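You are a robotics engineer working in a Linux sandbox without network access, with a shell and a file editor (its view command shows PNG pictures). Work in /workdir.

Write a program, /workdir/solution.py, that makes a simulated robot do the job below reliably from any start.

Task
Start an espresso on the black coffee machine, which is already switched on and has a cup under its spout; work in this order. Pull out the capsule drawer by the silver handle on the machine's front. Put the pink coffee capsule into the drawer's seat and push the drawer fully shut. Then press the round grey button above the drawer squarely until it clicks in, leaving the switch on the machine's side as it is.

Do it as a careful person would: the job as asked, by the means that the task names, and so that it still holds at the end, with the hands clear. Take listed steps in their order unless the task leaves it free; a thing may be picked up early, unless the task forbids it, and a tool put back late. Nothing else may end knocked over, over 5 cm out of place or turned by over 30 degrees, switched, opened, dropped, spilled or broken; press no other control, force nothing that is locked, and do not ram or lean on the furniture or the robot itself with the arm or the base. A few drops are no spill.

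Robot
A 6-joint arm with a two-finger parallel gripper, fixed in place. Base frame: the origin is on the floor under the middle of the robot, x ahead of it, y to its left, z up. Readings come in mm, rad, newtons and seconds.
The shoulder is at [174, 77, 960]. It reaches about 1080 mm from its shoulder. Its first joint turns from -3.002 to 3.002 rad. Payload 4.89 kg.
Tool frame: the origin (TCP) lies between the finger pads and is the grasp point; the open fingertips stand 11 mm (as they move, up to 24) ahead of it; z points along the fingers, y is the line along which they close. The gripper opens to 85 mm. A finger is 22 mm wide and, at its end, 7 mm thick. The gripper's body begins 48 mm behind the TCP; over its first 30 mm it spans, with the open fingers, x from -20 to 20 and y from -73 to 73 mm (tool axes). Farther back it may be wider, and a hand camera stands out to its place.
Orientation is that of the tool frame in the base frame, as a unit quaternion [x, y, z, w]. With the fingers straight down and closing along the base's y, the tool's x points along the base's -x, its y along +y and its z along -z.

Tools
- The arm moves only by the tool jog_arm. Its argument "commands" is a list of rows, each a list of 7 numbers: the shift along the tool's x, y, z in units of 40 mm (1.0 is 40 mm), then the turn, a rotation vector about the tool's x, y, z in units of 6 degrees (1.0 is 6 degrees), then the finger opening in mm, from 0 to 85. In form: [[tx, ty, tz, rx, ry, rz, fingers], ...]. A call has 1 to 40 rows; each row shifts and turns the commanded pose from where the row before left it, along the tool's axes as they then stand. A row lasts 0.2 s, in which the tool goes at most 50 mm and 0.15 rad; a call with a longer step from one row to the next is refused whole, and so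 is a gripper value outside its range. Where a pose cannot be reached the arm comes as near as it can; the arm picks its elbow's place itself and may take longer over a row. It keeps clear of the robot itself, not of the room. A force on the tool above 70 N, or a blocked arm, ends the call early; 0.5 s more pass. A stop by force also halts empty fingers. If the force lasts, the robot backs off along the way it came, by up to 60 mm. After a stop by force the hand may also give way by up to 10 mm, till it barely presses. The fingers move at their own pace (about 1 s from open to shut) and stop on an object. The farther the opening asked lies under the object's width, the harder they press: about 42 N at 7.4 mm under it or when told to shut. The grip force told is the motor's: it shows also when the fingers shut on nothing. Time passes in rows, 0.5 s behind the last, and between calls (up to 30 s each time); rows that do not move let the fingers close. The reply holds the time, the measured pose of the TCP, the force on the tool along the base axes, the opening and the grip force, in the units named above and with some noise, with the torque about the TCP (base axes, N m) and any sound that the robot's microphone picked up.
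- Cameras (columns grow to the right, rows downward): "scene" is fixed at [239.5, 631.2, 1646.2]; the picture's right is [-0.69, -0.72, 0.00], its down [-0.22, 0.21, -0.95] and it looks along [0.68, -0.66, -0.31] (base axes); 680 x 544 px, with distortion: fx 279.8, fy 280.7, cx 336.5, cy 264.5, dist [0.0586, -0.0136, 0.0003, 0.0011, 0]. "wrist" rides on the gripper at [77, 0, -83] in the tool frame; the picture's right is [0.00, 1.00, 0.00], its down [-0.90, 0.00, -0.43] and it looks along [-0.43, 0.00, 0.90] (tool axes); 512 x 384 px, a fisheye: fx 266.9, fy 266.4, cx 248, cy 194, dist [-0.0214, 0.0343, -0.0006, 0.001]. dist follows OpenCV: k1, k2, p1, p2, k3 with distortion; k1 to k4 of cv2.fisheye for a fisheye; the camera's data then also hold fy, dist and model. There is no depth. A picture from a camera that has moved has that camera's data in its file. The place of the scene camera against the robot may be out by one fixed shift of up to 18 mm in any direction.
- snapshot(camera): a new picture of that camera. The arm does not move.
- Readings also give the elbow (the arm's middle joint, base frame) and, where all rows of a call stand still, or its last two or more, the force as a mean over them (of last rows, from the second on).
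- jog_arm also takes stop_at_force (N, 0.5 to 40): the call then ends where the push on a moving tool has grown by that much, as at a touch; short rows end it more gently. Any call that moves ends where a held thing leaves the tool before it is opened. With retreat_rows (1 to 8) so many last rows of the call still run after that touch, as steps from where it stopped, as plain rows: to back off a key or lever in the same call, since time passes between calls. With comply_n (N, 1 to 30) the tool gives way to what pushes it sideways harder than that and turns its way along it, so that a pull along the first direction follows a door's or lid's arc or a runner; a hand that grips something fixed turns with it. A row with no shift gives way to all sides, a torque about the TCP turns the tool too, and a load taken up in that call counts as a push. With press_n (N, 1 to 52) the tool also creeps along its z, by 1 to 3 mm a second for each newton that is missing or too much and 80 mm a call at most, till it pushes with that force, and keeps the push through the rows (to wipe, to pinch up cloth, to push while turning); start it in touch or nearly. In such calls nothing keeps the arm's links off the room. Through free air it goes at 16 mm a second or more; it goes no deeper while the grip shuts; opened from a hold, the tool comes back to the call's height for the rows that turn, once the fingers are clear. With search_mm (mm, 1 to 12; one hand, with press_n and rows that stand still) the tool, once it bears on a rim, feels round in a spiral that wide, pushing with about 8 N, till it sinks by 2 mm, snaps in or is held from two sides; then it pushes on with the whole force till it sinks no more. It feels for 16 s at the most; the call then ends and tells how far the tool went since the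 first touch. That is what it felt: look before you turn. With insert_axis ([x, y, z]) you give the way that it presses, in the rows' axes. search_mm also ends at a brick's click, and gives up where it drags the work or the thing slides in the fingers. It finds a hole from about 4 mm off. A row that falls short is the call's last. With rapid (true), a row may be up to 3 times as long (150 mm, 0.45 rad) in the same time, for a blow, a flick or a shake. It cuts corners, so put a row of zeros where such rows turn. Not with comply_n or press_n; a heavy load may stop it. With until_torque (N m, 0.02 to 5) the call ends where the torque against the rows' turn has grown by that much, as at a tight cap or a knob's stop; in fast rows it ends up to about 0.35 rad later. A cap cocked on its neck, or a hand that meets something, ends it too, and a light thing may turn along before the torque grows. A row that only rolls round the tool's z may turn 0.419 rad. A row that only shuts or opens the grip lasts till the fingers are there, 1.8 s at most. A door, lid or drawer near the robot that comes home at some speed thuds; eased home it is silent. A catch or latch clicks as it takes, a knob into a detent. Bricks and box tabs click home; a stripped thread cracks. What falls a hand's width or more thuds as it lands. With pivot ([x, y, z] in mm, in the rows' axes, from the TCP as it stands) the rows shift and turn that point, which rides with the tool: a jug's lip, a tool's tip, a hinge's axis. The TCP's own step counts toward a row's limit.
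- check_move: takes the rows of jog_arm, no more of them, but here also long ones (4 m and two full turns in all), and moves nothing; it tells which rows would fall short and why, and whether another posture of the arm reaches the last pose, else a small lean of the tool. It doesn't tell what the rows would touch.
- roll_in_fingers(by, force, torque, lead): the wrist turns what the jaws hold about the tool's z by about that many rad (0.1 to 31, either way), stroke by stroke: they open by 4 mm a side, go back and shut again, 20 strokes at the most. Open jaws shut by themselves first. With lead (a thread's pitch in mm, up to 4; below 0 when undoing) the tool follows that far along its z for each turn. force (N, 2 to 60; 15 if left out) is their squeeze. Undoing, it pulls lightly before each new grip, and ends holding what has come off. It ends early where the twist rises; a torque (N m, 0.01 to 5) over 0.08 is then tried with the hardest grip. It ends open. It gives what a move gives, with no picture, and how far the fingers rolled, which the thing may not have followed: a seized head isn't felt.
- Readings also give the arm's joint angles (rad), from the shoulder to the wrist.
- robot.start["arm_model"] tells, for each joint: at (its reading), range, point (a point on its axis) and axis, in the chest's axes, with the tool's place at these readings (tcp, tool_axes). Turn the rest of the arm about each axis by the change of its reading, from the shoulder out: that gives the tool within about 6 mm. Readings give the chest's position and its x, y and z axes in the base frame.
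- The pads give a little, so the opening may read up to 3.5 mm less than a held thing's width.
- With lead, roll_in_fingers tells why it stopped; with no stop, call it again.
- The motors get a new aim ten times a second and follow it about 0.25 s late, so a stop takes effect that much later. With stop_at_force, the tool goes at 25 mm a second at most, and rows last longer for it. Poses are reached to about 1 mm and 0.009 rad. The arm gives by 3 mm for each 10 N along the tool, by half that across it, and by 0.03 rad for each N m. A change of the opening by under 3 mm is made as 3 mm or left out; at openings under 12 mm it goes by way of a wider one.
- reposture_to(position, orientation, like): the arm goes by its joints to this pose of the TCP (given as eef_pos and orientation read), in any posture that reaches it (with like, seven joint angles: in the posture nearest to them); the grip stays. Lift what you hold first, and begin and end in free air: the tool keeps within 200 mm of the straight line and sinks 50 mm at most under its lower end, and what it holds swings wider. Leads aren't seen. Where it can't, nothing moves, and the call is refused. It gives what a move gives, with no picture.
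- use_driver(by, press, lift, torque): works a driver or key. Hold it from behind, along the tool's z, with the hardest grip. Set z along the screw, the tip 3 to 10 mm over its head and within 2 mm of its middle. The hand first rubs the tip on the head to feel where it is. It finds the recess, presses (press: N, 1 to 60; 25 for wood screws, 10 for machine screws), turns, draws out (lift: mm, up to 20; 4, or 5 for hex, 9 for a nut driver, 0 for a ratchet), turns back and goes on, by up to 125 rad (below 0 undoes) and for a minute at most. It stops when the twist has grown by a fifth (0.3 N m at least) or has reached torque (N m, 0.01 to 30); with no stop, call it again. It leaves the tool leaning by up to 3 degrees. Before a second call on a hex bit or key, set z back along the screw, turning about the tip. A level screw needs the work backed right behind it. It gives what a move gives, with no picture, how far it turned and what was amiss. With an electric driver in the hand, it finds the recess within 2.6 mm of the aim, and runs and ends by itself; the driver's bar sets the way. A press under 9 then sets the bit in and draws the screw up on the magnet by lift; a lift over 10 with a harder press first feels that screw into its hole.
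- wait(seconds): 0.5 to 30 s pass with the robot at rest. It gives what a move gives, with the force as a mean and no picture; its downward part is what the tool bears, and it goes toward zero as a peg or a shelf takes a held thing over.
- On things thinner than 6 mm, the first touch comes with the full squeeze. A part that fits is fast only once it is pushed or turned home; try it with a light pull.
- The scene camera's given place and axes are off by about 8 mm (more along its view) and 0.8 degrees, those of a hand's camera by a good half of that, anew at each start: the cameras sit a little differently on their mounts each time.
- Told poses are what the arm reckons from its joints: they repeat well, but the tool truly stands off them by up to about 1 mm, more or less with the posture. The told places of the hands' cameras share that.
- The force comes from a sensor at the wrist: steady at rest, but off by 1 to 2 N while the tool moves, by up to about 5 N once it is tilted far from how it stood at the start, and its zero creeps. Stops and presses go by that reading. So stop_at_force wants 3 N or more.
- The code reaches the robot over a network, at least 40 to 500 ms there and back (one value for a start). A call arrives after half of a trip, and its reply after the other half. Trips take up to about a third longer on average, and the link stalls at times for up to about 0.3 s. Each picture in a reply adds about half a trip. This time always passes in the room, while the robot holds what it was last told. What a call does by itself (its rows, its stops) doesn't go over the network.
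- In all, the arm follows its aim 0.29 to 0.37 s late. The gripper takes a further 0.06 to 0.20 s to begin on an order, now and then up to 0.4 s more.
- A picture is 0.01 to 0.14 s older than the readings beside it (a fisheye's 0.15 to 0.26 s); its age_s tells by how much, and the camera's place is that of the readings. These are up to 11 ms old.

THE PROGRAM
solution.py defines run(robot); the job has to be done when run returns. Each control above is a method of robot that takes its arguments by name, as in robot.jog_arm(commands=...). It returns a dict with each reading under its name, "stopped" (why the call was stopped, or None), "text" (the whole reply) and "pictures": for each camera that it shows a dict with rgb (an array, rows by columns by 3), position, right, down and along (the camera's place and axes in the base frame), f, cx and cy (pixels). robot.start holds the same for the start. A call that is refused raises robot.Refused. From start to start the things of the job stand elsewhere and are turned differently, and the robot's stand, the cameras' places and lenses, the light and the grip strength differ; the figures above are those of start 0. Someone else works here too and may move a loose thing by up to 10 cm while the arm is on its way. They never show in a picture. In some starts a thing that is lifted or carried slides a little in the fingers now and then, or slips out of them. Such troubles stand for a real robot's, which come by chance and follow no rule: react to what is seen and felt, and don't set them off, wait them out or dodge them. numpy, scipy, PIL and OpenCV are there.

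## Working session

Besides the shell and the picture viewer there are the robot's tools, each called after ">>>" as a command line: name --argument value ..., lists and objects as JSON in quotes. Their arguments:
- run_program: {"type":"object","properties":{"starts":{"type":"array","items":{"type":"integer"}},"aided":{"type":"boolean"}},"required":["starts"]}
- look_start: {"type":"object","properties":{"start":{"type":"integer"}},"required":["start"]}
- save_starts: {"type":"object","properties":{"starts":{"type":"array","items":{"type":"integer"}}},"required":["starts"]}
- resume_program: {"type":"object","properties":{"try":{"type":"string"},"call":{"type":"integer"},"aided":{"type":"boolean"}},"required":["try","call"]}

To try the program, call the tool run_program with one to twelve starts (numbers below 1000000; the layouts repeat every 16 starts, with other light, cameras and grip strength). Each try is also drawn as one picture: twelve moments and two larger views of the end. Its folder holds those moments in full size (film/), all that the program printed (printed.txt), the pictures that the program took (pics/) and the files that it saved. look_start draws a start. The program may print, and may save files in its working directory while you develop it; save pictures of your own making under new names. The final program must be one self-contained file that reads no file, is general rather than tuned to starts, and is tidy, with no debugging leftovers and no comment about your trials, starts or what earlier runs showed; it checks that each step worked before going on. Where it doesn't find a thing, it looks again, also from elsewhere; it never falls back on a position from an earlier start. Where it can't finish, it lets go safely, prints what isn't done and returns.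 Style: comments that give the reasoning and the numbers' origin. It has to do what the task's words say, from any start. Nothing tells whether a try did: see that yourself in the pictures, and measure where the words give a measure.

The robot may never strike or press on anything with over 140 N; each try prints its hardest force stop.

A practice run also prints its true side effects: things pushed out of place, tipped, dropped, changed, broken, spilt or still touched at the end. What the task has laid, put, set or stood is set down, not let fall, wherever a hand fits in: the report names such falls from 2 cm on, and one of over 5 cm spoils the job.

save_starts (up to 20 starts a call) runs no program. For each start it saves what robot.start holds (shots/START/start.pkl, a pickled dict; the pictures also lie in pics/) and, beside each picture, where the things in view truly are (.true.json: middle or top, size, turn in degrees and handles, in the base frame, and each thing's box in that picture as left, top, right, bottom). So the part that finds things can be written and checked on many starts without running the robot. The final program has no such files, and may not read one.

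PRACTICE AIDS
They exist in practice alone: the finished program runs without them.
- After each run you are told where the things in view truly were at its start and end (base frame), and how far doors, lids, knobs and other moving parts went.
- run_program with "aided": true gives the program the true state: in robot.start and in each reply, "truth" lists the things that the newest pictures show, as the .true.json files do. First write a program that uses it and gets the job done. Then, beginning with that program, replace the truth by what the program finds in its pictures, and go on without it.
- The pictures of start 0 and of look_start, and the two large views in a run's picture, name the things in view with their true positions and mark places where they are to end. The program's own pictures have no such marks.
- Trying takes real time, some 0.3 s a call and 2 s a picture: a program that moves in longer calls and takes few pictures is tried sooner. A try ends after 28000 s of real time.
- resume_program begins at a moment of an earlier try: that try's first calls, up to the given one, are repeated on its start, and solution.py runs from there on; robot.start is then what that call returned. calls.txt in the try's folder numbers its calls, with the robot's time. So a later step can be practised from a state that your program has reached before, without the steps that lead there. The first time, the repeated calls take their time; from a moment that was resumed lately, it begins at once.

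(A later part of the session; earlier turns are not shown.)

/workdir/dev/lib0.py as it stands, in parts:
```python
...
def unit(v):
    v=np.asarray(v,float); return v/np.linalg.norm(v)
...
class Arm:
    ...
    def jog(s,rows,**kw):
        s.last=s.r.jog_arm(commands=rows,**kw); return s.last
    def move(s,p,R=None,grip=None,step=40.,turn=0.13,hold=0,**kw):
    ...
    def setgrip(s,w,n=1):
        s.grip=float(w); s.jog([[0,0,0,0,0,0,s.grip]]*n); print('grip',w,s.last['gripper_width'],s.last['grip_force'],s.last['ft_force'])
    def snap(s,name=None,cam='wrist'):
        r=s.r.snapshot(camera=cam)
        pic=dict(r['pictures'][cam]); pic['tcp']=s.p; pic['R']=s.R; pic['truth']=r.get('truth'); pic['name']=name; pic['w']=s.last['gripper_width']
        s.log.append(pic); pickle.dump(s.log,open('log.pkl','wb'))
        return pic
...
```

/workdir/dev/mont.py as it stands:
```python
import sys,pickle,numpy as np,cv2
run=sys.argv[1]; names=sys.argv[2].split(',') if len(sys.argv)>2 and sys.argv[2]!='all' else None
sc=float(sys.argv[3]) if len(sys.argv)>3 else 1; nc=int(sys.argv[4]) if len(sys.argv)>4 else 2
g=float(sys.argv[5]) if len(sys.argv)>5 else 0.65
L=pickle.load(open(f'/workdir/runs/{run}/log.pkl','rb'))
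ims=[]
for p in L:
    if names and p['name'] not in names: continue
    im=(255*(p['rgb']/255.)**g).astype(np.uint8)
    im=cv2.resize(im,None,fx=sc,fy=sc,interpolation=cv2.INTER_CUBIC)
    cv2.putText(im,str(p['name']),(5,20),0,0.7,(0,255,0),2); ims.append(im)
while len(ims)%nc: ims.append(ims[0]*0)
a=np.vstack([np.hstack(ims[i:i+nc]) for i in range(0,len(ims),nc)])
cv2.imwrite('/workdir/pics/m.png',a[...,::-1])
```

View /workdir/pics/m.png

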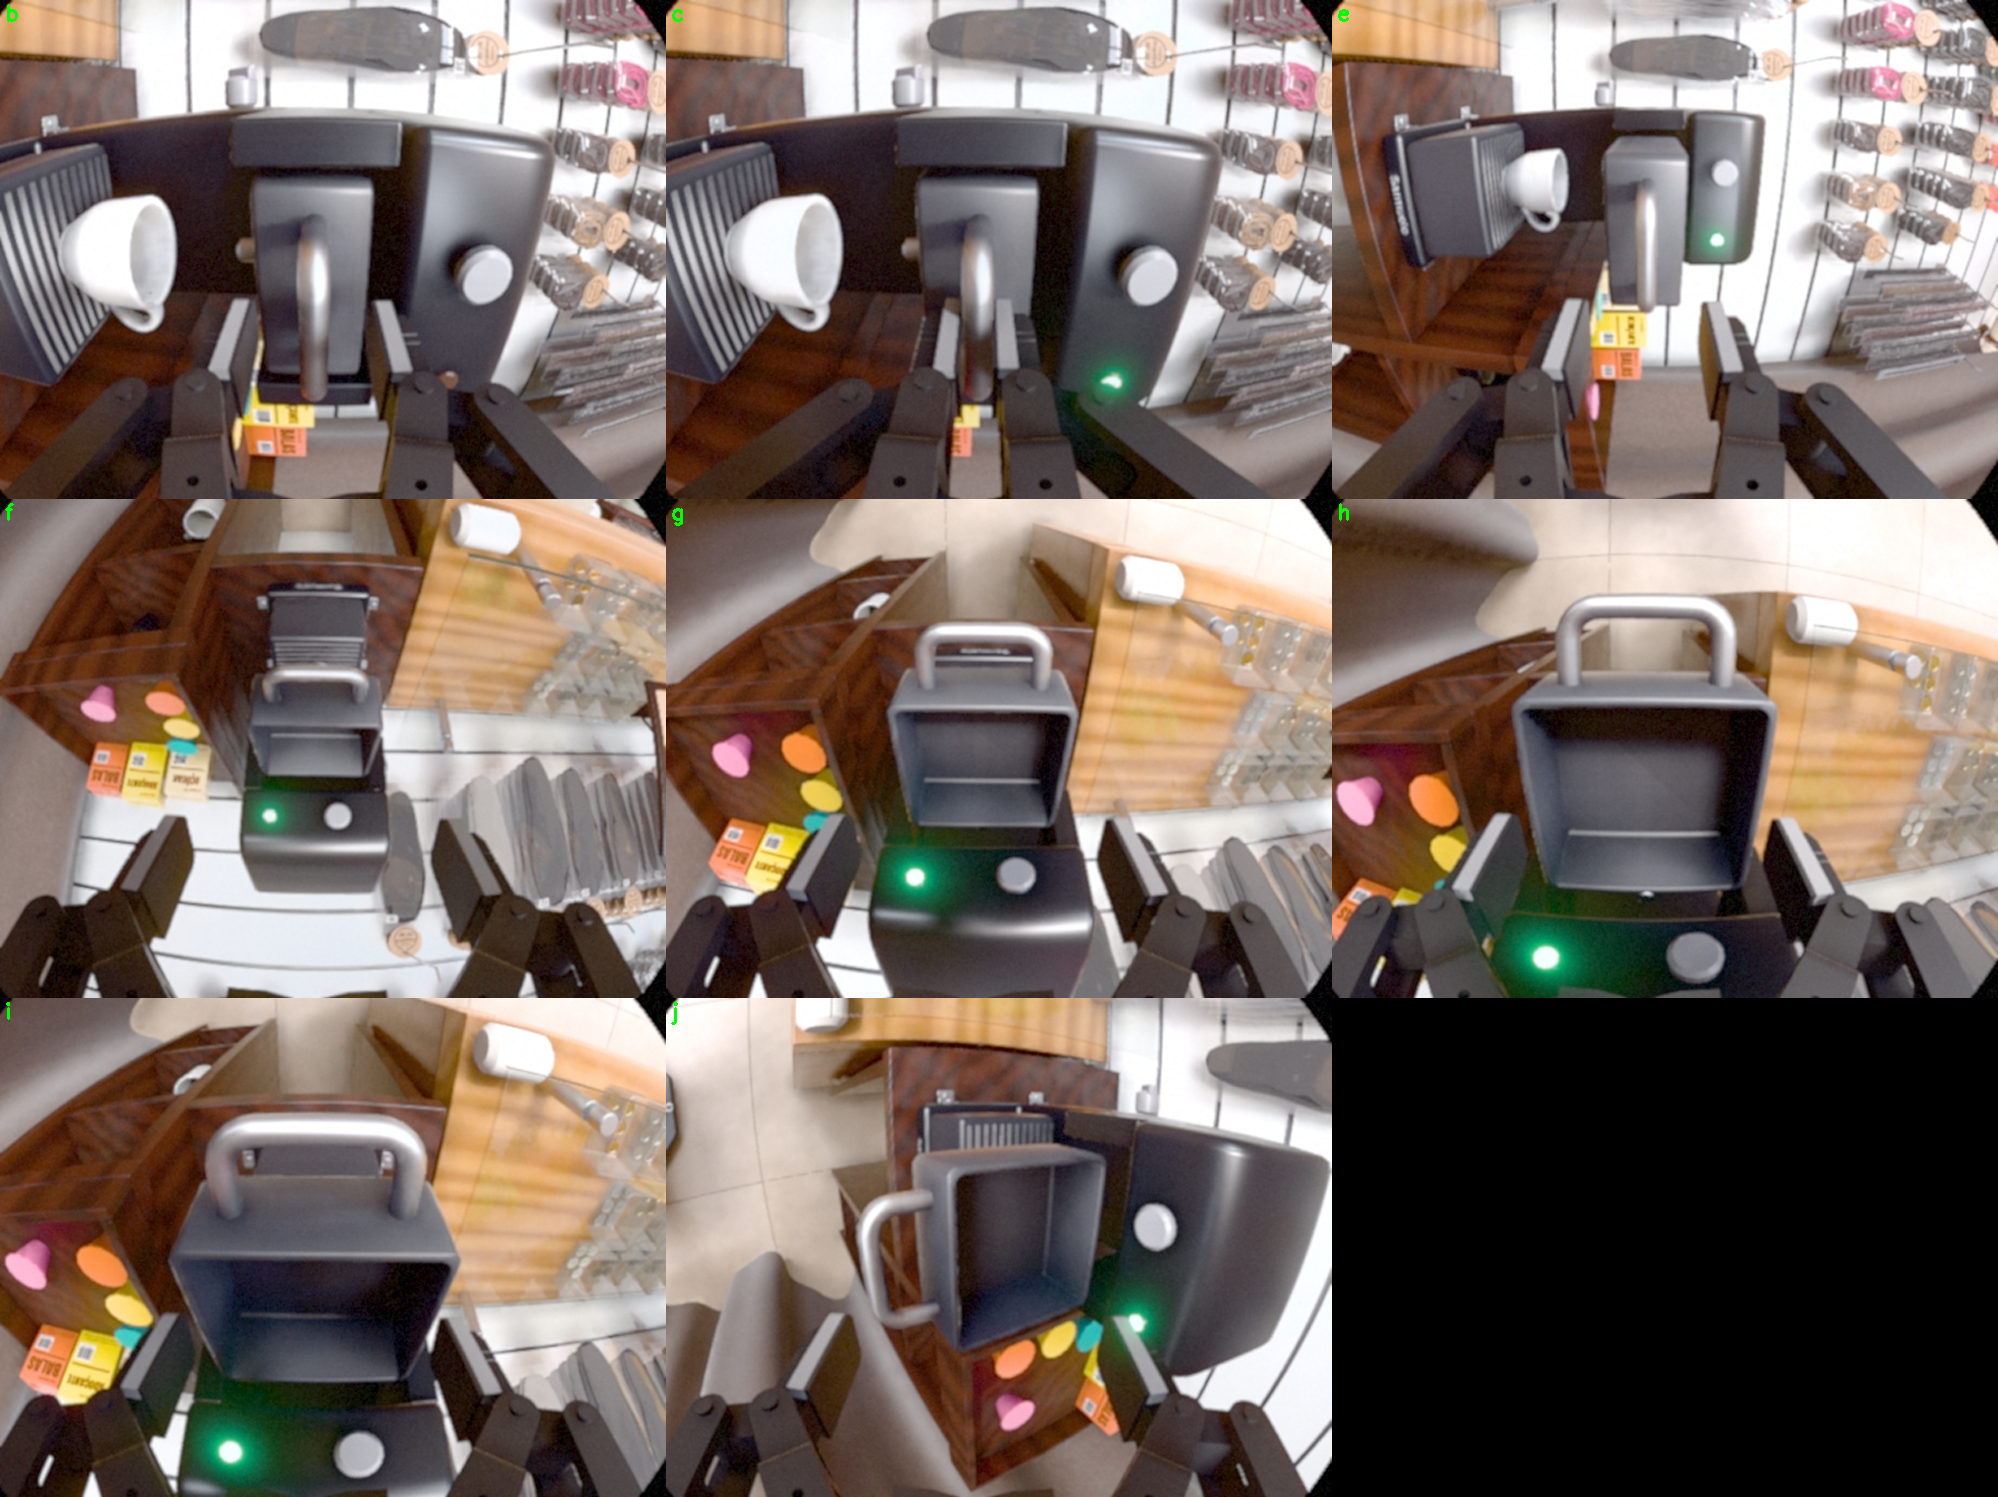

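```bash
cd /workdir; cat runs/003_start0/calls.txt | tr '\n' ';'; echo; cat runs/004_start0/calls.txt | tr '\n' ';'; echo
cat > dev/kin.py <<'E'
import numpy as np,pickle
from scipy.spatial.transform import Rotation as Rot
from scipy.optimize import least_squares
M=pickle.load(open('/workdir/shots/0/start.pkl','rb'))['arm_model']
idx=[0,1,3,4,5,6]
at=np.array(M['at'])[idx];P=np.array(M['point'])[idx]+[0,0,960];A=np.array(M['axis'])[idx];rng=np.array(M['range'])[idx]
A/=np.linalg.norm(A,axis=1)[:,None]
tcp=np.array(M['tcp'])+[0,0,960];R0=np.array(M['tool_axes']).T
def fk(q,pts=False):
    R=np.eye(3);t=np.zeros(3);out=[]
    for i in range(6):
        out.append(R@P[i]+t)
        Ri=Rot.from_rotvec(A[i]*(q[i]-at[i])).as_matrix()
        t=t+R@(P[i]-Ri@P[i]);R=R@Ri
    return (R@tcp+t,R@R0,out) if pts else (R@tcp+t,R@R0)
def ik(p,R,q0=None):
    q0=at if q0 is None else q0
    def f(q):
        a,b=fk(q);return np.r_[a-p,300*Rot.from_matrix(b.T@R).as_rotvec()]
    r=least_squares(f,np.clip(q0,rng[:,0]+1e-3,rng[:,1]-1e-3),bounds=(rng[:,0],rng[:,1]));return r.x,np.linalg.norm(r.fun)
def ori(head,tilt,roll=0):
    return (Rot.from_euler('z',head,degrees=True)*Rot.from_euler('y',180-tilt,degrees=True)*Rot.from_euler('z',roll,degrees=True)).as_matrix()
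if __name__=='__main__':
    np.set_printoptions(precision=2,suppress=True)
    print(ori(0,90,90),ori(0,0,0))
    for p in ([510,-75,1125],[676,-75,1125],[560,-125,1125],[776,-175,1125]):
        for t in (90,75,70):
            q,e=ik(np.array(p),ori(0,t,90),np.array([-.8,.3,2.2,4,.7,1.57]));print(p,t,q,round(e,1),np.array(fk(q,1)[2][3]))
    for p in ([795,-520,1050],[795,-520,1170],[817,-456,1050],[817,-456,1170],[880,-540,1050],[880,-540,1150]):
        for t in (0,15,20,25,30):
            h=np.degrees(np.arctan2(p[1],p[0]-60))
            q,e=ik(np.array(p),ori(h,t),np.array([-.8,.5,.8,1.4,1.5,0]));print(p,t,q,round(e,1))
E
python3 dev/kin.py
```

```text
1 1.9 s jog_arm;2 2.1 s snapshot;3 2.4 s snapshot;4 4.3 s jog_arm;5 4.5 s snapshot;6 6.0 s jog_arm;7 6.2 s snapshot;8 8.1 s jog_arm;9 8.3 s snapshot;10 10.6 s jog_arm;11 10.8 s snapshot;12 13.2 s jog_arm;13 17.0 s jog_arm;14 17.2 s snapshot;15 18.5 s jog_arm;16 18.7 s snapshot;17 20.6 s jog_arm;18 20.8 s snapshot;
1 2.0 s jog_arm;2 5.7 s jog_arm;3 7.5 s jog_arm;4 7.7 s snapshot;5 10.4 s jog_arm;6 10.6 s snapshot;7 12.5 s jog_arm;8 12.7 s snapshot;9 15.0 s jog_arm;10 17.2 s jog_arm;11 19.4 s jog_arm;12 21.6 s jog_arm;13 23.8 s jog_arm;14 26.0 s jog_arm;15 26.2 s snapshot;16 28.7 s jog_arm;17 29.9 s jog_arm;18 30.1 s snapshot;19 33.8 s jog_arm;20 34.0 s snapshot;21 35.7 s jog_arm;22 35.9 s snapshot;23 37.4 s jog_arm;24 37.6 s snapshot;25 39.1 s jog_arm;26 39.3 s snapshot;27 42.8 s jog_arm;28 43.0 s snapshot;29 47.4 s jog_arm;30 47.5 s snapshot;
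[[ 0. -0.  1.]
 [ 1.  0.  0.]
 [-0.  1.  0.]] [[-1.  0.  0.]
 [ 0.  1.  0.]
 [-0.  0. -1.]]
[510, -75, 1125] 90 [-1.    0.05  2.69  4.3   0.57  1.57] 0.0 [ 161.27 -143.98 1024.96]
[510, -75, 1125] 75 [-0.96 -0.36  2.66  3.43  0.66  1.22] 0.0 [ 147.91 -113.29 1096.99]
[510, -75, 1125] 70 [-0.93 -0.44  2.62  3.19  0.72  1.14] 0.0 [ 149.5  -108.88 1122.4 ]
[676, -75, 1125] 90 [-0.56  0.36  2.22  4.16  1.01  1.57] 0.0 [ 366.82 -182.9  1024.96]
[676, -75, 1125] 75 [-0.55  0.16  2.23  3.66  1.05  1.42] 0.0 [ 350.78 -168.18 1092.17]
[676, -75, 1125] 70 [-0.54  0.11  2.21  3.49  1.07  1.37] 0.0 [ 350.14 -164.34 1115.65]
[560, -125, 1125] 90 [-0.94  0.19  2.49  4.26  0.63  1.57] 0.0 [ 215.57 -200.23 1024.96]
[560, -125, 1125] 75 [-0.91 -0.11  2.5   3.55  0.7   1.25] 0.0 [ 201.22 -171.08 1095.99]
[560, -125, 1125] 70 [-0.89 -0.19  2.47  3.33  0.75  1.17] 0.0 [ 202.11 -165.53 1121.26]
[776, -175, 1125] 90 [-0.62  0.57  1.85  3.99  0.95  1.57] 0.0 [ 459.94 -278.3  1024.96]
[776, -175, 1125] 75 [-0.61  0.41  1.88  3.54  0.98  1.39] 0.0 [ 443.72 -261.11 1092.56]
[776, -175, 1125] 70 [-0.61  0.36  1.87  3.39  1.01  1.34] 0.0 [ 443.01 -256.5  1116.29]
[795, -520, 1050] 0 [-0.77  1.16  0.03  1.26  1.56 -0.16] 30.1
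[795, -520, 1050] 15 [-0.78  0.93  0.53  1.72  1.53 -0.16] 0.0
[795, -520, 1050] 20 [-0.78  0.85  0.71  1.9   1.51 -0.15] 0.0
[795, -520, 1050] 25 [-0.78  0.8   0.84  2.07  1.5  -0.15] 0.0
[795, -520, 1050] 30 [-0.79  0.76  0.96  2.24  1.48 -0.15] 0.0
[795, -520, 1170] 0 [-0.78  1.03  0.03  1.22  1.55 -0.16] 69.9
[795, -520, 1170] 15 [-0.78  1.04  0.03  1.37  1.52 -0.16] 18.5
[795, -520, 1170] 20 [-0.78  1.04  0.03  1.42  1.51 -0.16] 1.5
[795, -520, 1170] 25 [-0.78  0.85  0.45  1.73  1.5  -0.15] 0.0
[795, -520, 1170] 30 [-0.79  0.76  0.65  1.93  1.48 -0.15] 0.0
[817, -456, 1050] 0 [-0.7   1.15  0.03  1.22  1.57 -0.16] 18.6
[817, -456, 1050] 15 [-0.71  0.86  0.66  1.78  1.53 -0.16] 0.0
[817, -456, 1050] 20 [-0.71  0.8   0.81  1.95  1.51 -0.16] 0.0
[817, -456, 1050] 25 [-0.71  0.75  0.93  2.11  1.5  -0.16] 0.0
[817, -456, 1050] 30 [-0.72  0.71  1.04  2.27  1.48 -0.15] 0.0
[817, -456, 1170] 0 [-0.71  1.02  0.03  1.18  1.55 -0.16] 59.1
[817, -456, 1170] 15 [-0.71  1.02  0.03  1.33  1.53 -0.16] 7.5
[817, -456, 1170] 20 [-0.71  0.87  0.35  1.57  1.51 -0.16] 0.0
[817, -456, 1170] 25 [-0.71  0.77  0.59  1.79  1.5  -0.16] 0.0
[817, -456, 1170] 30 [-0.72  0.7   0.75  1.97  1.48 -0.15] 0.0
[880, -540, 1050] 0 [-0.74  1.2   0.03  1.42  1.54 -0.15] 87.6
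[880, -540, 1050] 15 [-0.74  1.21  0.03  1.58  1.52 -0.15] 37.3
[880, -540, 1050] 20 [-0.74  1.22  0.03  1.64  1.51 -0.14] 21.0
[880, -540, 1050] 25 [-0.74  1.22  0.03  1.7   1.5  -0.14] 4.9
[880, -540, 1050] 30 [-0.74  1.08  0.37  1.96  1.49 -0.14] 0.0
[880, -540, 1150] 0 [-0.74  1.1   0.03  1.38  1.53 -0.15] 117.4
[880, -540, 1150] 15 [-0.74  1.11  0.03  1.54  1.51 -0.15] 66.8
[880, -540, 1150] 20 [-0.74  1.11  0.03  1.6   1.5  -0.14] 50.3
[880, -540, 1150] 25 [-0.74  1.12  0.03  1.66  1.49 -0.14] 34.1
[880, -540, 1150] 30 [-0.74  1.13  0.03  1.72  1.49 -0.14] 18.1
```

```bash
cd /workdir/dev; cat >> lib0.py <<'E'
def ori(head,tilt,roll=0):
    return (Rot.from_euler('z',head,degrees=True)*Rot.from_euler('y',180-tilt,degrees=True)*Rot.from_euler('z',roll,degrees=True)).as_matrix()
CAM=np.array([77,0,-83.])
def extra(r): return [l for l in r['text'].split('\n') if l.split(':')[0] not in ('time_s','eef_pos','orientation','ft_force','torque','gripper_width','grip_force','joint angles','elbow','chest position','chest axes',"joints allow a turn about the tool's z of")]
E
cat > e3.py <<'E'
def run(robot):
    a=Arm(robot)
    T=robot.start['truth']
    d=[t for t in T if t['name']=='capsule drawer'][0]
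    n=-unit(d['axis']); yaw=np.degrees(np.arctan2(n[1],n[0])); up=np.array([0,0,1.]); l=np.cross(up,n)
    H=np.array(d['handles'][0]); B=H+7*n+20*l+60*up
    M=lambda x,y,z: B+x*n+y*l+z*up
    def pink():
        T=a.snap('t')['truth']
        c=[t for t in T if t['name']=='coffee capsule']
        print([(t['centre'],t['tilt']) for t in c])
        c=[t for t in c if abs(t['yaw']-(yaw-90))>0.6]
        return np.array(c[0]['centre']) if c else None
    p0=a.p
    a.move(p0,ori(0,35),hold=1); a.snap('s0')
    a.move(p0+[0,0,0],ori(35,35),hold=1); a.snap('s1')
    a.move(M(-250,-20,140),ori(yaw,40),hold=1); a.snap('m0')
    a.move(M(-90,-20,50),ori(yaw,45),hold=1); a.snap('m1')
    a.move(M(-90,-70,0),ori(yaw,70,45),hold=1); a.snap('m2')
    G=ori(yaw,75,90)
    a.move(M(-80,-20,-20),G,hold=1); a.snap('m3')
    a.move(M(-55,-20,-48),G,grip=36,hold=3); a.snap('m4')
    g=H-7*G[:,2]
    a.move(g,G,step=10,stop_at_force=8,hold=1)
    a.setgrip(0)
    a.jog([[0,0,0,0,0,0,0]]*4,comply_n=3); print('relax',a.p,a.last['ft_force'],a.last['torque'])
    r=a.move(a.p-n*100,a.R,step=10,comply_n=4); print(extra(r))
    r=a.move(a.p-n*20,a.R,step=3,stop_at_force=10); print(extra(r))
    a.setgrip(36); a.move(H-n*110-45*G[:,2],G); 
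    a.move(M(-170,-20,40),ori(yaw,45,45),grip=85)
    a.move(M(-100,-20,40),ori(yaw,20),hold=1); a.snap('d0')
    a.move(M(-80,-280,20),ori(yaw-15,25),hold=1); 
    c=pink()
    h=np.degrees(np.arctan2(c[1],c[0]-60)); C=ori(h,25)
    top=c+[0,0,16]
    a.move(top-90*C[:,2],C,hold=1); c=pink(); top=c+[0,0,16]
    a.move(top-45*C[:,2],C,grip=64,hold=1); c=pink(); top=c+[0,0,16]
    a.move(top+[0,0,2],C,step=10,stop_at_force=6,hold=1); a.snap('c1')
    a.setgrip(41); a.snap('c2')
    r=a.move(a.p+[0,0,40],C,step=10); print(extra(r)); pink()
    z=1190
    r=a.move(np.r_[(a.p-60*n)[:2],z],C,step=20); print(extra(r)); pink()
    P=ori(yaw,25)
    r=a.move(M(-60,-20,0),P,step=20);print(extra(r)); pink()
    r=a.move(M(-39,-20,-10),P,step=20); print(extra(r)); pink()
    r=a.move(M(-39,-20,-55),P,step=3,stop_at_force=4); print(extra(r)); pink()
    a.setgrip(54); pink()
    a.move(M(-50,-20,5),P,step=10); pink()
    a.move(M(-170,-20,40),ori(yaw,45,45),grip=36)
    a.move(H-n*110-45*G[:,2],G,hold=1)
    a.move(g-n*110,G,step=10,stop_at_force=8,hold=1)
    a.setgrip(0)
    a.jog([[0,0,0,0,0,0,0]]*4,comply_n=3)
    r=a.move(a.p+n*100,a.R,step=8,comply_n=4); print(extra(r))
    r=a.move(a.p+n*20,a.R,step=3,stop_at_force=15); print(extra(r))
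    a.setgrip(36); a.move(H-60*G[:,2],G); a.snap('z')
    F=ori(yaw,90,90)
    a.move(M(-60,0,0),F,grip=0,hold=4); a.snap('b0')
    a.move(M(-32,0,0),F,hold=2); a.snap('b1')
    r=a.move(M(-15,0,0),F,step=2,stop_at_force=15); print(extra(r))
    r=a.move(M(-80,0,0),F); print(extra(r))
    a.move(M(-150,-20,0),F,grip=85);a.snap('end')
    robot.wait(seconds=5); a.snap('end2')
E
cat lib0.py e3.py > ../solution.py
```

```text
(no output)
```

>>> run_program --starts '[0]' --aided true

```text
start 0: the program ran to its end; ended at 99 s after 68 calls; force stops 0; side effects: none; picture: runs/005_start0/film.png
truly, at the start (base frame, mm): capsule drawer middle [847.0, -175.0, 1118.0], slid to 0.0 (shut 0.0, open 110.0); coffee capsule middle [817.0, -456.0, 1040.0], turned -157.0 degrees; capsule seat top [854.0, -175.0, 1105.0], turned -90.0 degrees; brew button middle [787.0, -155.0, 1185.0], slid to -0.0 (shut 0.0, open 4.0)
truly, at the end (base frame, mm): capsule drawer middle [847.0, -175.0, 1118.0], slid to 0.0 (shut 0.0, open 110.0); brew button middle [787.0, -155.0, 1185.0], slid to -0.0 (shut 0.0, open 4.0); espresso cup middle [845.0, -186.0, 1008.0], turned -90.0 degrees; coffee capsule middle [806.0, -350.0, 1040.0], turned -90.0 degrees; coffee capsule middle [866.0, -350.0, 1040.0], turned -90.0 degrees; coffee machine switch middle [940.0, -92.0, 1070.0], turned to 70.0 degrees (shut 0.0, open 70.0); coffee capsule middle [924.0, -370.0, 1040.0], turned -90.0 degrees; roll of interfacing tape middle [674.0, 30.0, 867.0], turned -90.0 degrees; sugar box middle [994.0, -380.0, 1067.0], turned -100.0 degrees
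truly, parts that move: capsule drawer slides from 0 (shut) to 110 (open) mm: 0 at the start, 0 to 110 on the way, 0 at the end; brew button slides from 0 (shut) to 4 (open) mm: -0 at the start, -0 to 3.8 on the way, -0 at the end; coffee machine switch turns from 0 (shut) to 70 (open) degrees: 70 at the start, 70 to 70 on the way, 70 at the end
4 F [-0.7, -1.3, -0.2] w 54.0 q [-0.525, 0.234, 0.0, 1.339, 1.948, 1.353, -0.487] None 
[([744.0, -175.0, 1120.0], 0), ([806.0, -350.0, 1040.0], 0), ([866.0, -350.0, 1040.0], 0), ([924.0, -370.0, 1040.0], 0)]
move [ 613. -175. 1225.] -> [ 613.5 -174.5 1224.8] err 0.41 F [-1.7, -1.7, -0.3] w 36.0 q [-0.749, -0.171, 0.0, 1.848, 2.311, 1.075, 0.201] None 
move [ 622.5 -175.  1136.6] -> [ 622.5 -174.3 1136.7] err 0.18 F [-2.4, -3.2, 0.1] w 36.0 q [-0.857, 0.075, 0.0, 2.281, 3.538, 0.752, 1.283] None 
move [ 659.2 -175.  1126.8] -> [ 658.6 -176.2 1127. ] err 0.18 F [-2.5, -3.5, 0.2] w 36.0 q [-0.787, 0.176, 0.0, 2.197, 3.581, 0.817, 1.319] None 
grip 0 9.6 41.7 [0.5, -1.9, 3.5]
move [ 759.5 -175.3 1127.8] -> [ 757.3 -175.4 1127.8] err 0.52 F [-5.5, -0.5, 0.1] w 9.6 q [-0.635, 0.363, 0.0, 1.929, 3.531, 0.962, 1.372] None 
[]
move [ 777.3 -175.4 1127.8] -> [ 769.7 -175.3 1127.7] err 0.44 F [-3.6, -3.2, 0.3] w 9.6 q [-0.621, 0.386, 0.0, 1.894, 3.515, 0.97, 1.374] stopped in row 7: the force on the tool changed by as much as was asked; the commanded pose now lies on the row's line, as far along as the tool got 
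['heard: thud', "stopped in row 7: the force on the tool changed by as much as was asked; the commanded pose now lies on the row's line, as far along as the tool got"]
grip 36 35.6 0.0 [-2.5, -3.1, 0.3]
move [ 718.  -175.  1140.5] -> [ 717.5 -173.7 1140.3] err 0.31 F [-2.0, -3.8, -0.1] w 35.6 q [-0.688, 0.267, 0.0, 2.03, 3.529, 0.908, 1.358] None 
move [ 723. -155. 1185.] -> [ 722.8 -155.3 1185.4] err 0.3 F [-2.2, -4.0, -0.1] w 0.0 q [-0.654, 0.353, 0.0, 1.991, 3.917, 0.922, 1.571] None 
move [ 751. -155. 1185.] -> [ 750.8 -154.9 1184.7] err 0.28 F [-2.8, -3.6, 0.2] w 0.0 q [-0.62, 0.405, 0.0, 1.911, 3.885, 0.948, 1.569] None 
move [ 768. -155. 1185.] -> [ 762.7 -155.2 1185.5] err 0.3 F [-4.8, -4.3, 0.2] w 0.0 q [-0.602, 0.424, 0.0, 1.878, 3.871, 0.976, 1.569] stopped in row 9: the force on the tool changed by as much as was asked; the commanded pose now lies on the row's line, as far along as the tool got 
['heard: click', "stopped in row 9: the force on the tool changed by as much as was asked; the commanded pose now lies on the row's line, as far along as the tool got"]
move [ 703. -155. 1185.] -> [ 703.9 -154.8 1184. ] err 0.16 F [-2.6, -3.6, 0.2] w 0.0 q [-0.686, 0.321, 0.0, 2.042, 3.934, 0.883, 1.569] None 
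[]
move [ 633. -175. 1185.] -> [ 633.1 -174.6 1184.9] err 0.16 F [-2.1, -4.0, 0.0] w 85.2 q [-0.852, 0.208, 0.0, 2.201, 3.981, 0.721, 1.573] None
```

```bash
cd /workdir; sed 's/ q \[[^]]*\]//' runs/005_start0/printed.txt | cut -c1-200 | sed -n 7,42p; python3 - <<'E'
import pickle
L=pickle.load(open('/workdir/runs/005_start0/log.pkl','rb'))
k=0
for p in L:
    if p['name']=='t': p['name']=f't{k}';k+=1
pickle.dump(L,open('/workdir/runs/005_start0/log.pkl','wb'))
print([p['name'] for p in L])
E
python3 dev/mont.py 005_start0 s0,m0,m1,m2,m3,d0,t0,t1,t2,c2,t3,t6,t7,t9,b0,end2 1 4 0.7
```

```text
move [ 728. -175. 1137.] -> [ 727.5 -174.6 1136.9] err 0.37 F [-2.7, -4.0, 0.7] w 36.4 None 
move [ 769.2 -175.  1126.8] -> [ 770.1 -175.2 1126.4] err 0.27 F [-2.6, -3.7, 0.0] w 36.4 None 
grip 0 9.6 41.5 [-1.1, -3.9, 3.2]
relax [ 770.1 -175.5 1127.5] [-2.2, -3.9, 0.4] [0.14, -0.01, 0.21]
move [ 670.1 -175.5 1127.5] -> [ 671.4 -175.1 1127.6] err 0.34 F [1.6, -3.3, 1.1] w 9.6 None 
[]
move [ 651.4 -175.1 1127.6] -> [ 660.3 -175.1 1127.4] err 0.12 F [-0.6, -3.3, 1.9] w 9.6 stopped in row 7: the force on the tool changed by as much as was asked; the commanded pose now lies on the row
["stopped in row 7: the force on the tool changed by as much as was asked; the commanded pose now lies on the row's line, as far along as the tool got"]
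grip 36 35.6 0.0 [-2.3, -3.5, -0.1]
move [ 622.5 -175.  1136.6] -> [ 622.2 -175.3 1136.4] err 0.24 F [-2.1, -3.4, 0.3] w 35.6 None 
move [ 613. -175. 1225.] -> [ 612.3 -174.6 1225.3] err 0.48 F [-1.4, -1.7, -0.4] w 85.2 None 
move [ 683. -175. 1225.] -> [ 684.  -174.9 1225.7] err 0.22 F [-0.5, -0.8, 0.0] w 85.2 None 
move [ 703. -435. 1205.] -> [ 702.4 -435.3 1206. ] err 0.41 F [-1.0, -0.6, -0.5] w 85.2 None 
[([817.0, -456.0, 1040.0], 0), ([806.0, -350.0, 1040.0], 0), ([866.0, -350.0, 1040.0], 0), ([924.0, -370.0, 1040.0], 0)]
move [ 784.4 -436.4 1137.6] -> [ 784.9 -435.9 1137.5] err 0.28 F [-1.0, -0.1, -0.4] w 85.2 None 
[([817.0, -456.0, 1040.0], 0), ([806.0, -350.0, 1040.0], 0), ([866.0, -350.0, 1040.0], 0), ([924.0, -370.0, 1040.0], 0)]
move [ 800.7 -446.2 1096.8] -> [ 799.8 -446.5 1096.4] err 0.23 F [-0.6, -0.5, 0.1] w 64.3 None 
[([817.0, -456.0, 1040.0], 0), ([806.0, -350.0, 1040.0], 0), ([866.0, -350.0, 1040.0], 0), ([924.0, -370.0, 1040.0], 0)]
move [ 817. -456. 1058.] -> [ 817.3 -455.3 1058.5] err 0.23 F [-1.2, -0.7, 0.0] w 64.3 None 
grip 41 45.6 20.1 [-1.2, -0.5, 0.1]
move [ 817.2 -455.4 1098.8] -> [ 816.7 -455.7 1098.6] err 0.23 F [-0.8, -0.9, -0.5] w 45.6 None 
[]
[([817.0, -456.0, 1080.0], 0), ([806.0, -350.0, 1040.0], 0), ([866.0, -350.0, 1040.0], 0), ([924.0, -370.0, 1040.0], 0)]
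move [ 756.7 -455.7 1190. ] -> [ 756.8 -456.6 1189.4] err 0.65 F [-0.6, -0.6, -0.8] w 45.6 None 
[]
[([757.0, -457.0, 1172.0], 1), ([806.0, -350.0, 1040.0], 0), ([866.0, -350.0, 1040.0], 0), ([924.0, -370.0, 1040.0], 0)]
move [ 723. -175. 1185.] -> [ 721.8 -174.3 1182.9] err 0.49 F [-1.1, -1.3, 0.1] w 45.6 None 
[]
[([722.0, -175.0, 1165.0], 0), ([806.0, -350.0, 1040.0], 0), ([866.0, -350.0, 1040.0], 0), ([924.0, -370.0, 1040.0], 0)]
move [ 744. -175. 1175.] -> [ 743.8 -175.9 1175. ] err 0.29 F [-1.1, -1.0, -0.2] w 45.6 None 
[]
[([744.0, -176.0, 1157.0], 0), ([806.0, -350.0, 1040.0], 0), ([866.0, -350.0, 1040.0], 0), ([924.0, -370.0, 1040.0], 0)]
move [ 744. -175. 1130.] -> [ 744.1 -174.4 1138.5] err 0.41 F [-1.1, -1.6, 0.8] w 45.6 stopped in row 16: the force on the tool changed by as much as was asked; the commanded pose now lies on the row'
["stopped in row 16: the force on the tool changed by as much as was asked; the commanded pose now lies on the row's line, as far along as the tool got"]
[([744.0, -175.0, 1121.0], 0), ([806.0, -350.0, 1040.0], 0), ([866.0, -350.0, 1040.0], 0), ([924.0, -370.0, 1040.0], 0)]
grip 54 54.0 0.1 [-1.2, -1.2, 0.3]
['s0', 's1', 'm0', 'm1', 'm2', 'm3', 'm4', 'd0', 't0', 't1', 't2', 'c1', 'c2', 't3', 't4', 't5', 't6', 't7', 't8', 't9', 'z', 'b0', 'b1', 'end', 'end2']
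```

View /workdir/pics/m.png

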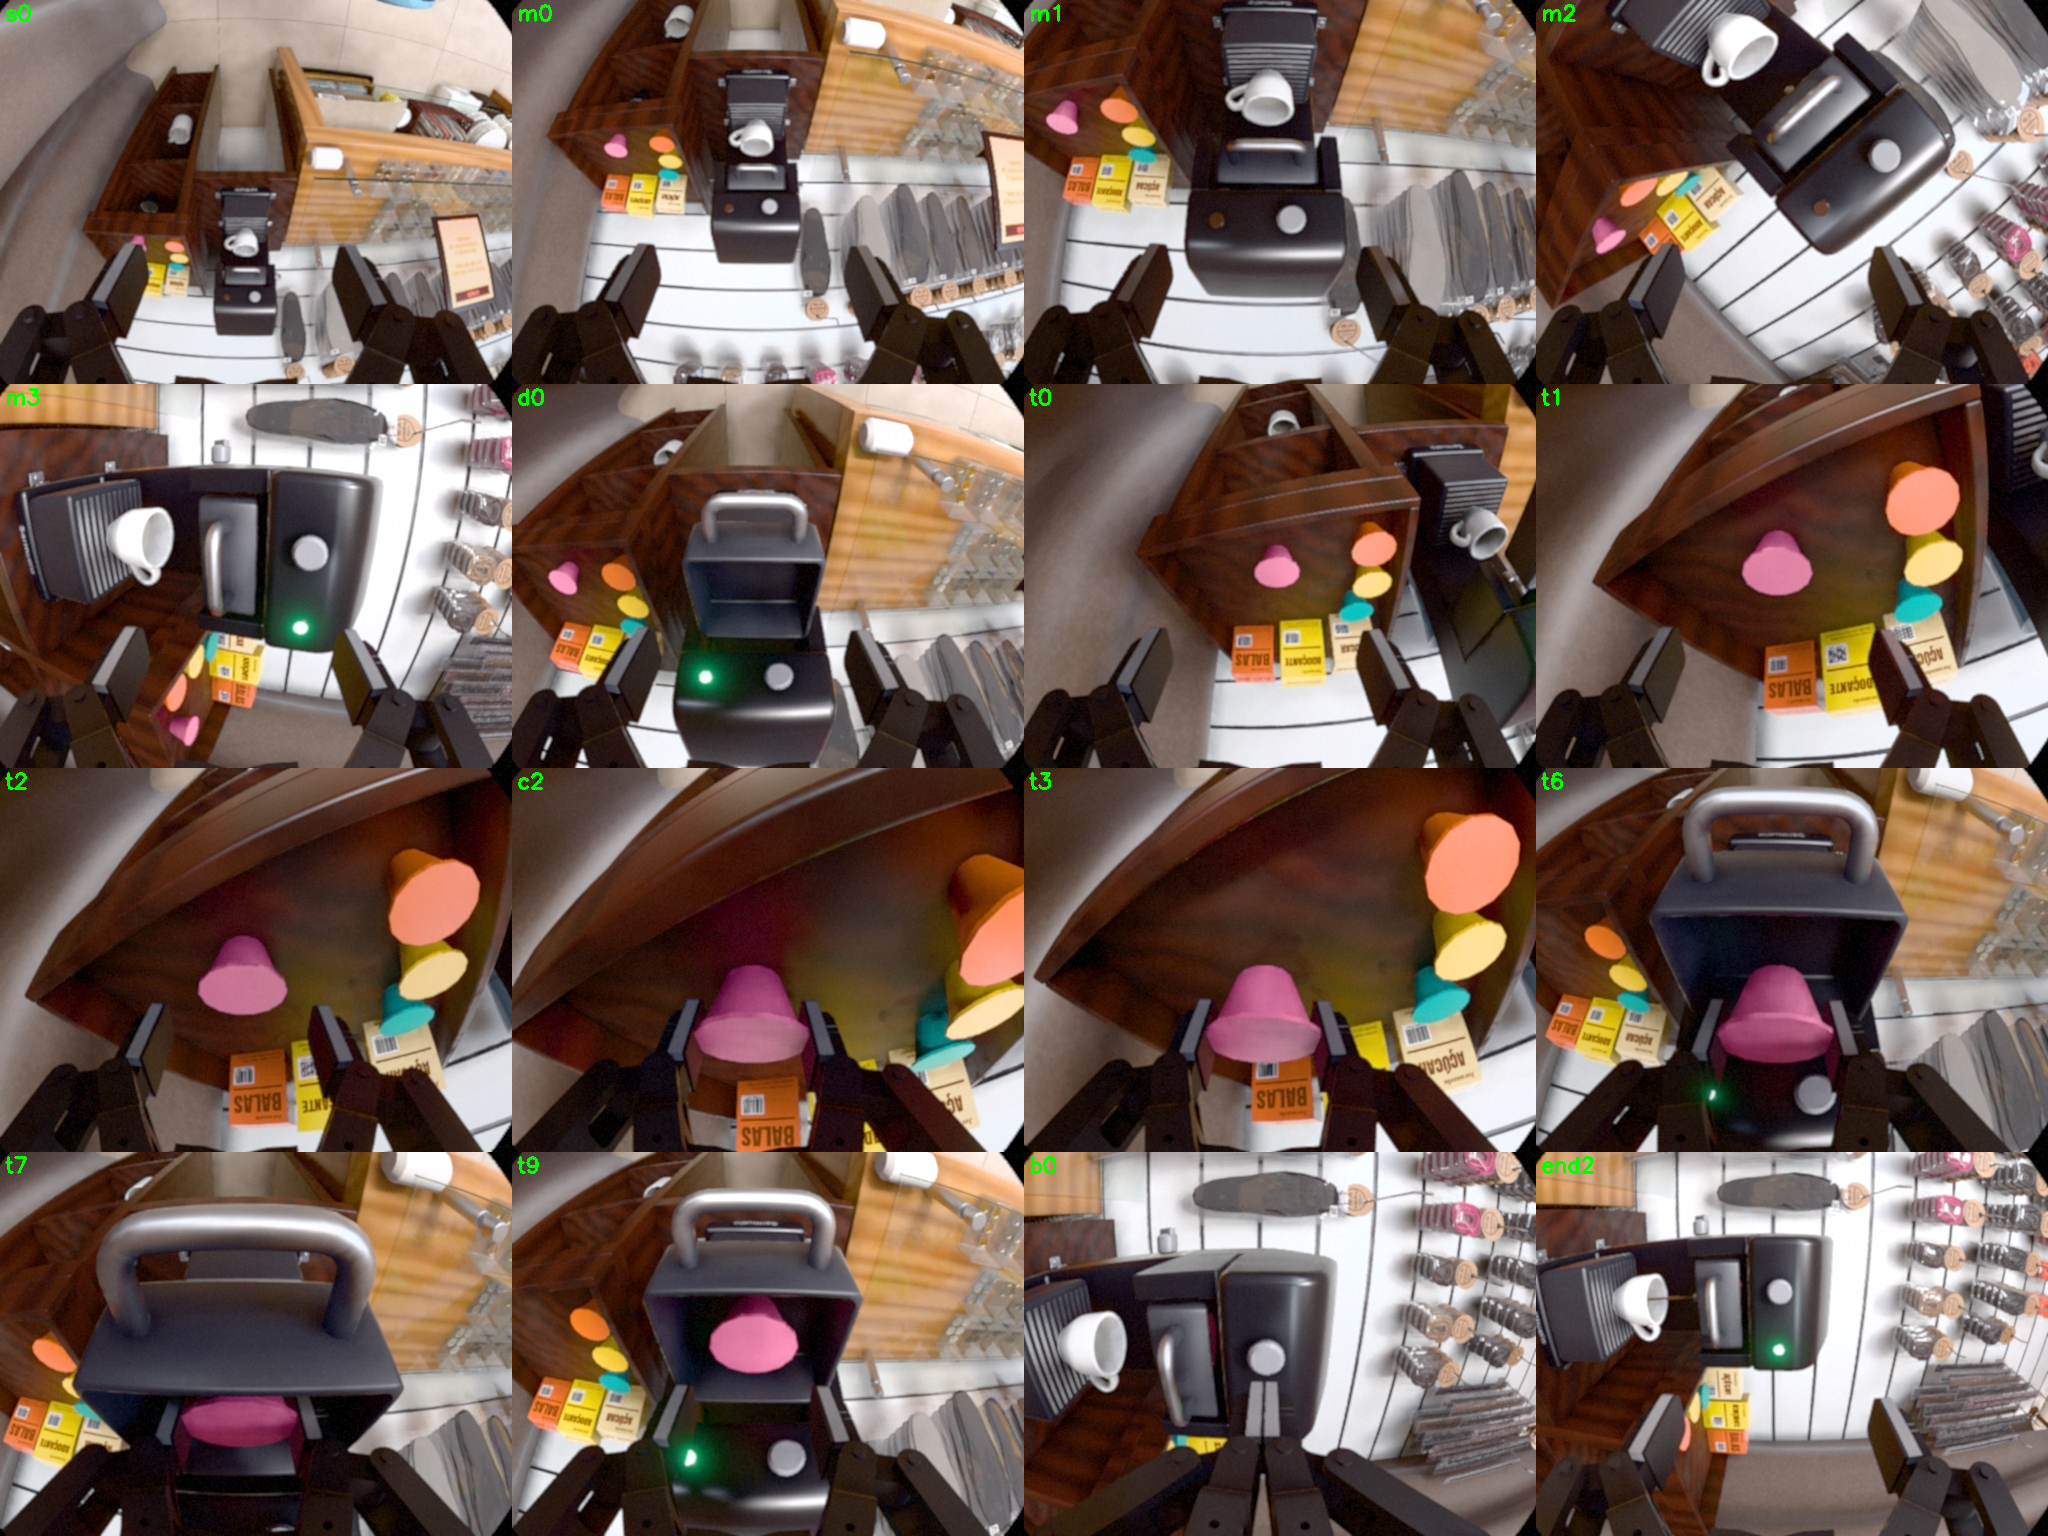

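```bash
cd /workdir/dev; python3 - <<'E'
s=open('e3.py').read()
old=s[s.index("    p0=a.p"):s.index("    G=ori(yaw,75,90)")]
new='''    def sv(b,r=420,z=1340,t=50,name=None):
        a.move([60+r*np.cos(np.radians(b)),r*np.sin(np.radians(b)),z],ori(b,t),hold=2); a.snap(name)
    sv(0,name='s0'); robot.wait(seconds=10); a.snap('s0g')
    b=45 if yaw>20 else -20
    sv(b,name='s1')
    a.move(M(-200,-20,110),ori(yaw,45),hold=2); a.snap('m0')
    a.move(M(-90,-20,-10),ori(yaw,75,-75),hold=2); a.snap('mB')
    a.move(M(-90,-20,50),ori(yaw,40),hold=2); a.snap('mA')
    a.move(M(-90,-20,20),ori(yaw,90,0),hold=2); a.snap('mC')
    a.move(M(-80,0,0),ori(yaw-20,85,90),hold=2); a.snap('mE')
'''
s=s.replace(old,new).replace("a.move(M(-80,-20,-20),G,hold=1); a.snap('m3')","a.move(M(-80,-50,-10),G,hold=2); a.snap('mD')")
s=s.replace("hold=1","hold=2")
s=s.replace("""    def pink():
        T=a.snap('t')['truth']""","""    cnt=[0]
    def pink():
        T=a.snap('t%d'%cnt[0])['truth']; cnt[0]+=1""")
s=s.replace("r=a.move(a.p+n*20,a.R,step=3,stop_at_force=15)","r=a.move(a.p+n*20,a.R,step=1.5,stop_at_force=15)")
s=s.replace("    a.move(M(-150,-20,0),F,grip=85);a.snap('end')\n    robot.wait(seconds=5); a.snap('end2')","    a.move(M(-120,-20,-40),F,grip=85,hold=5);a.snap('end')")
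open('e4.py','w').write(s)
E
cat lib0.py e4.py > ../solution.py
```

```text
(no output)
```

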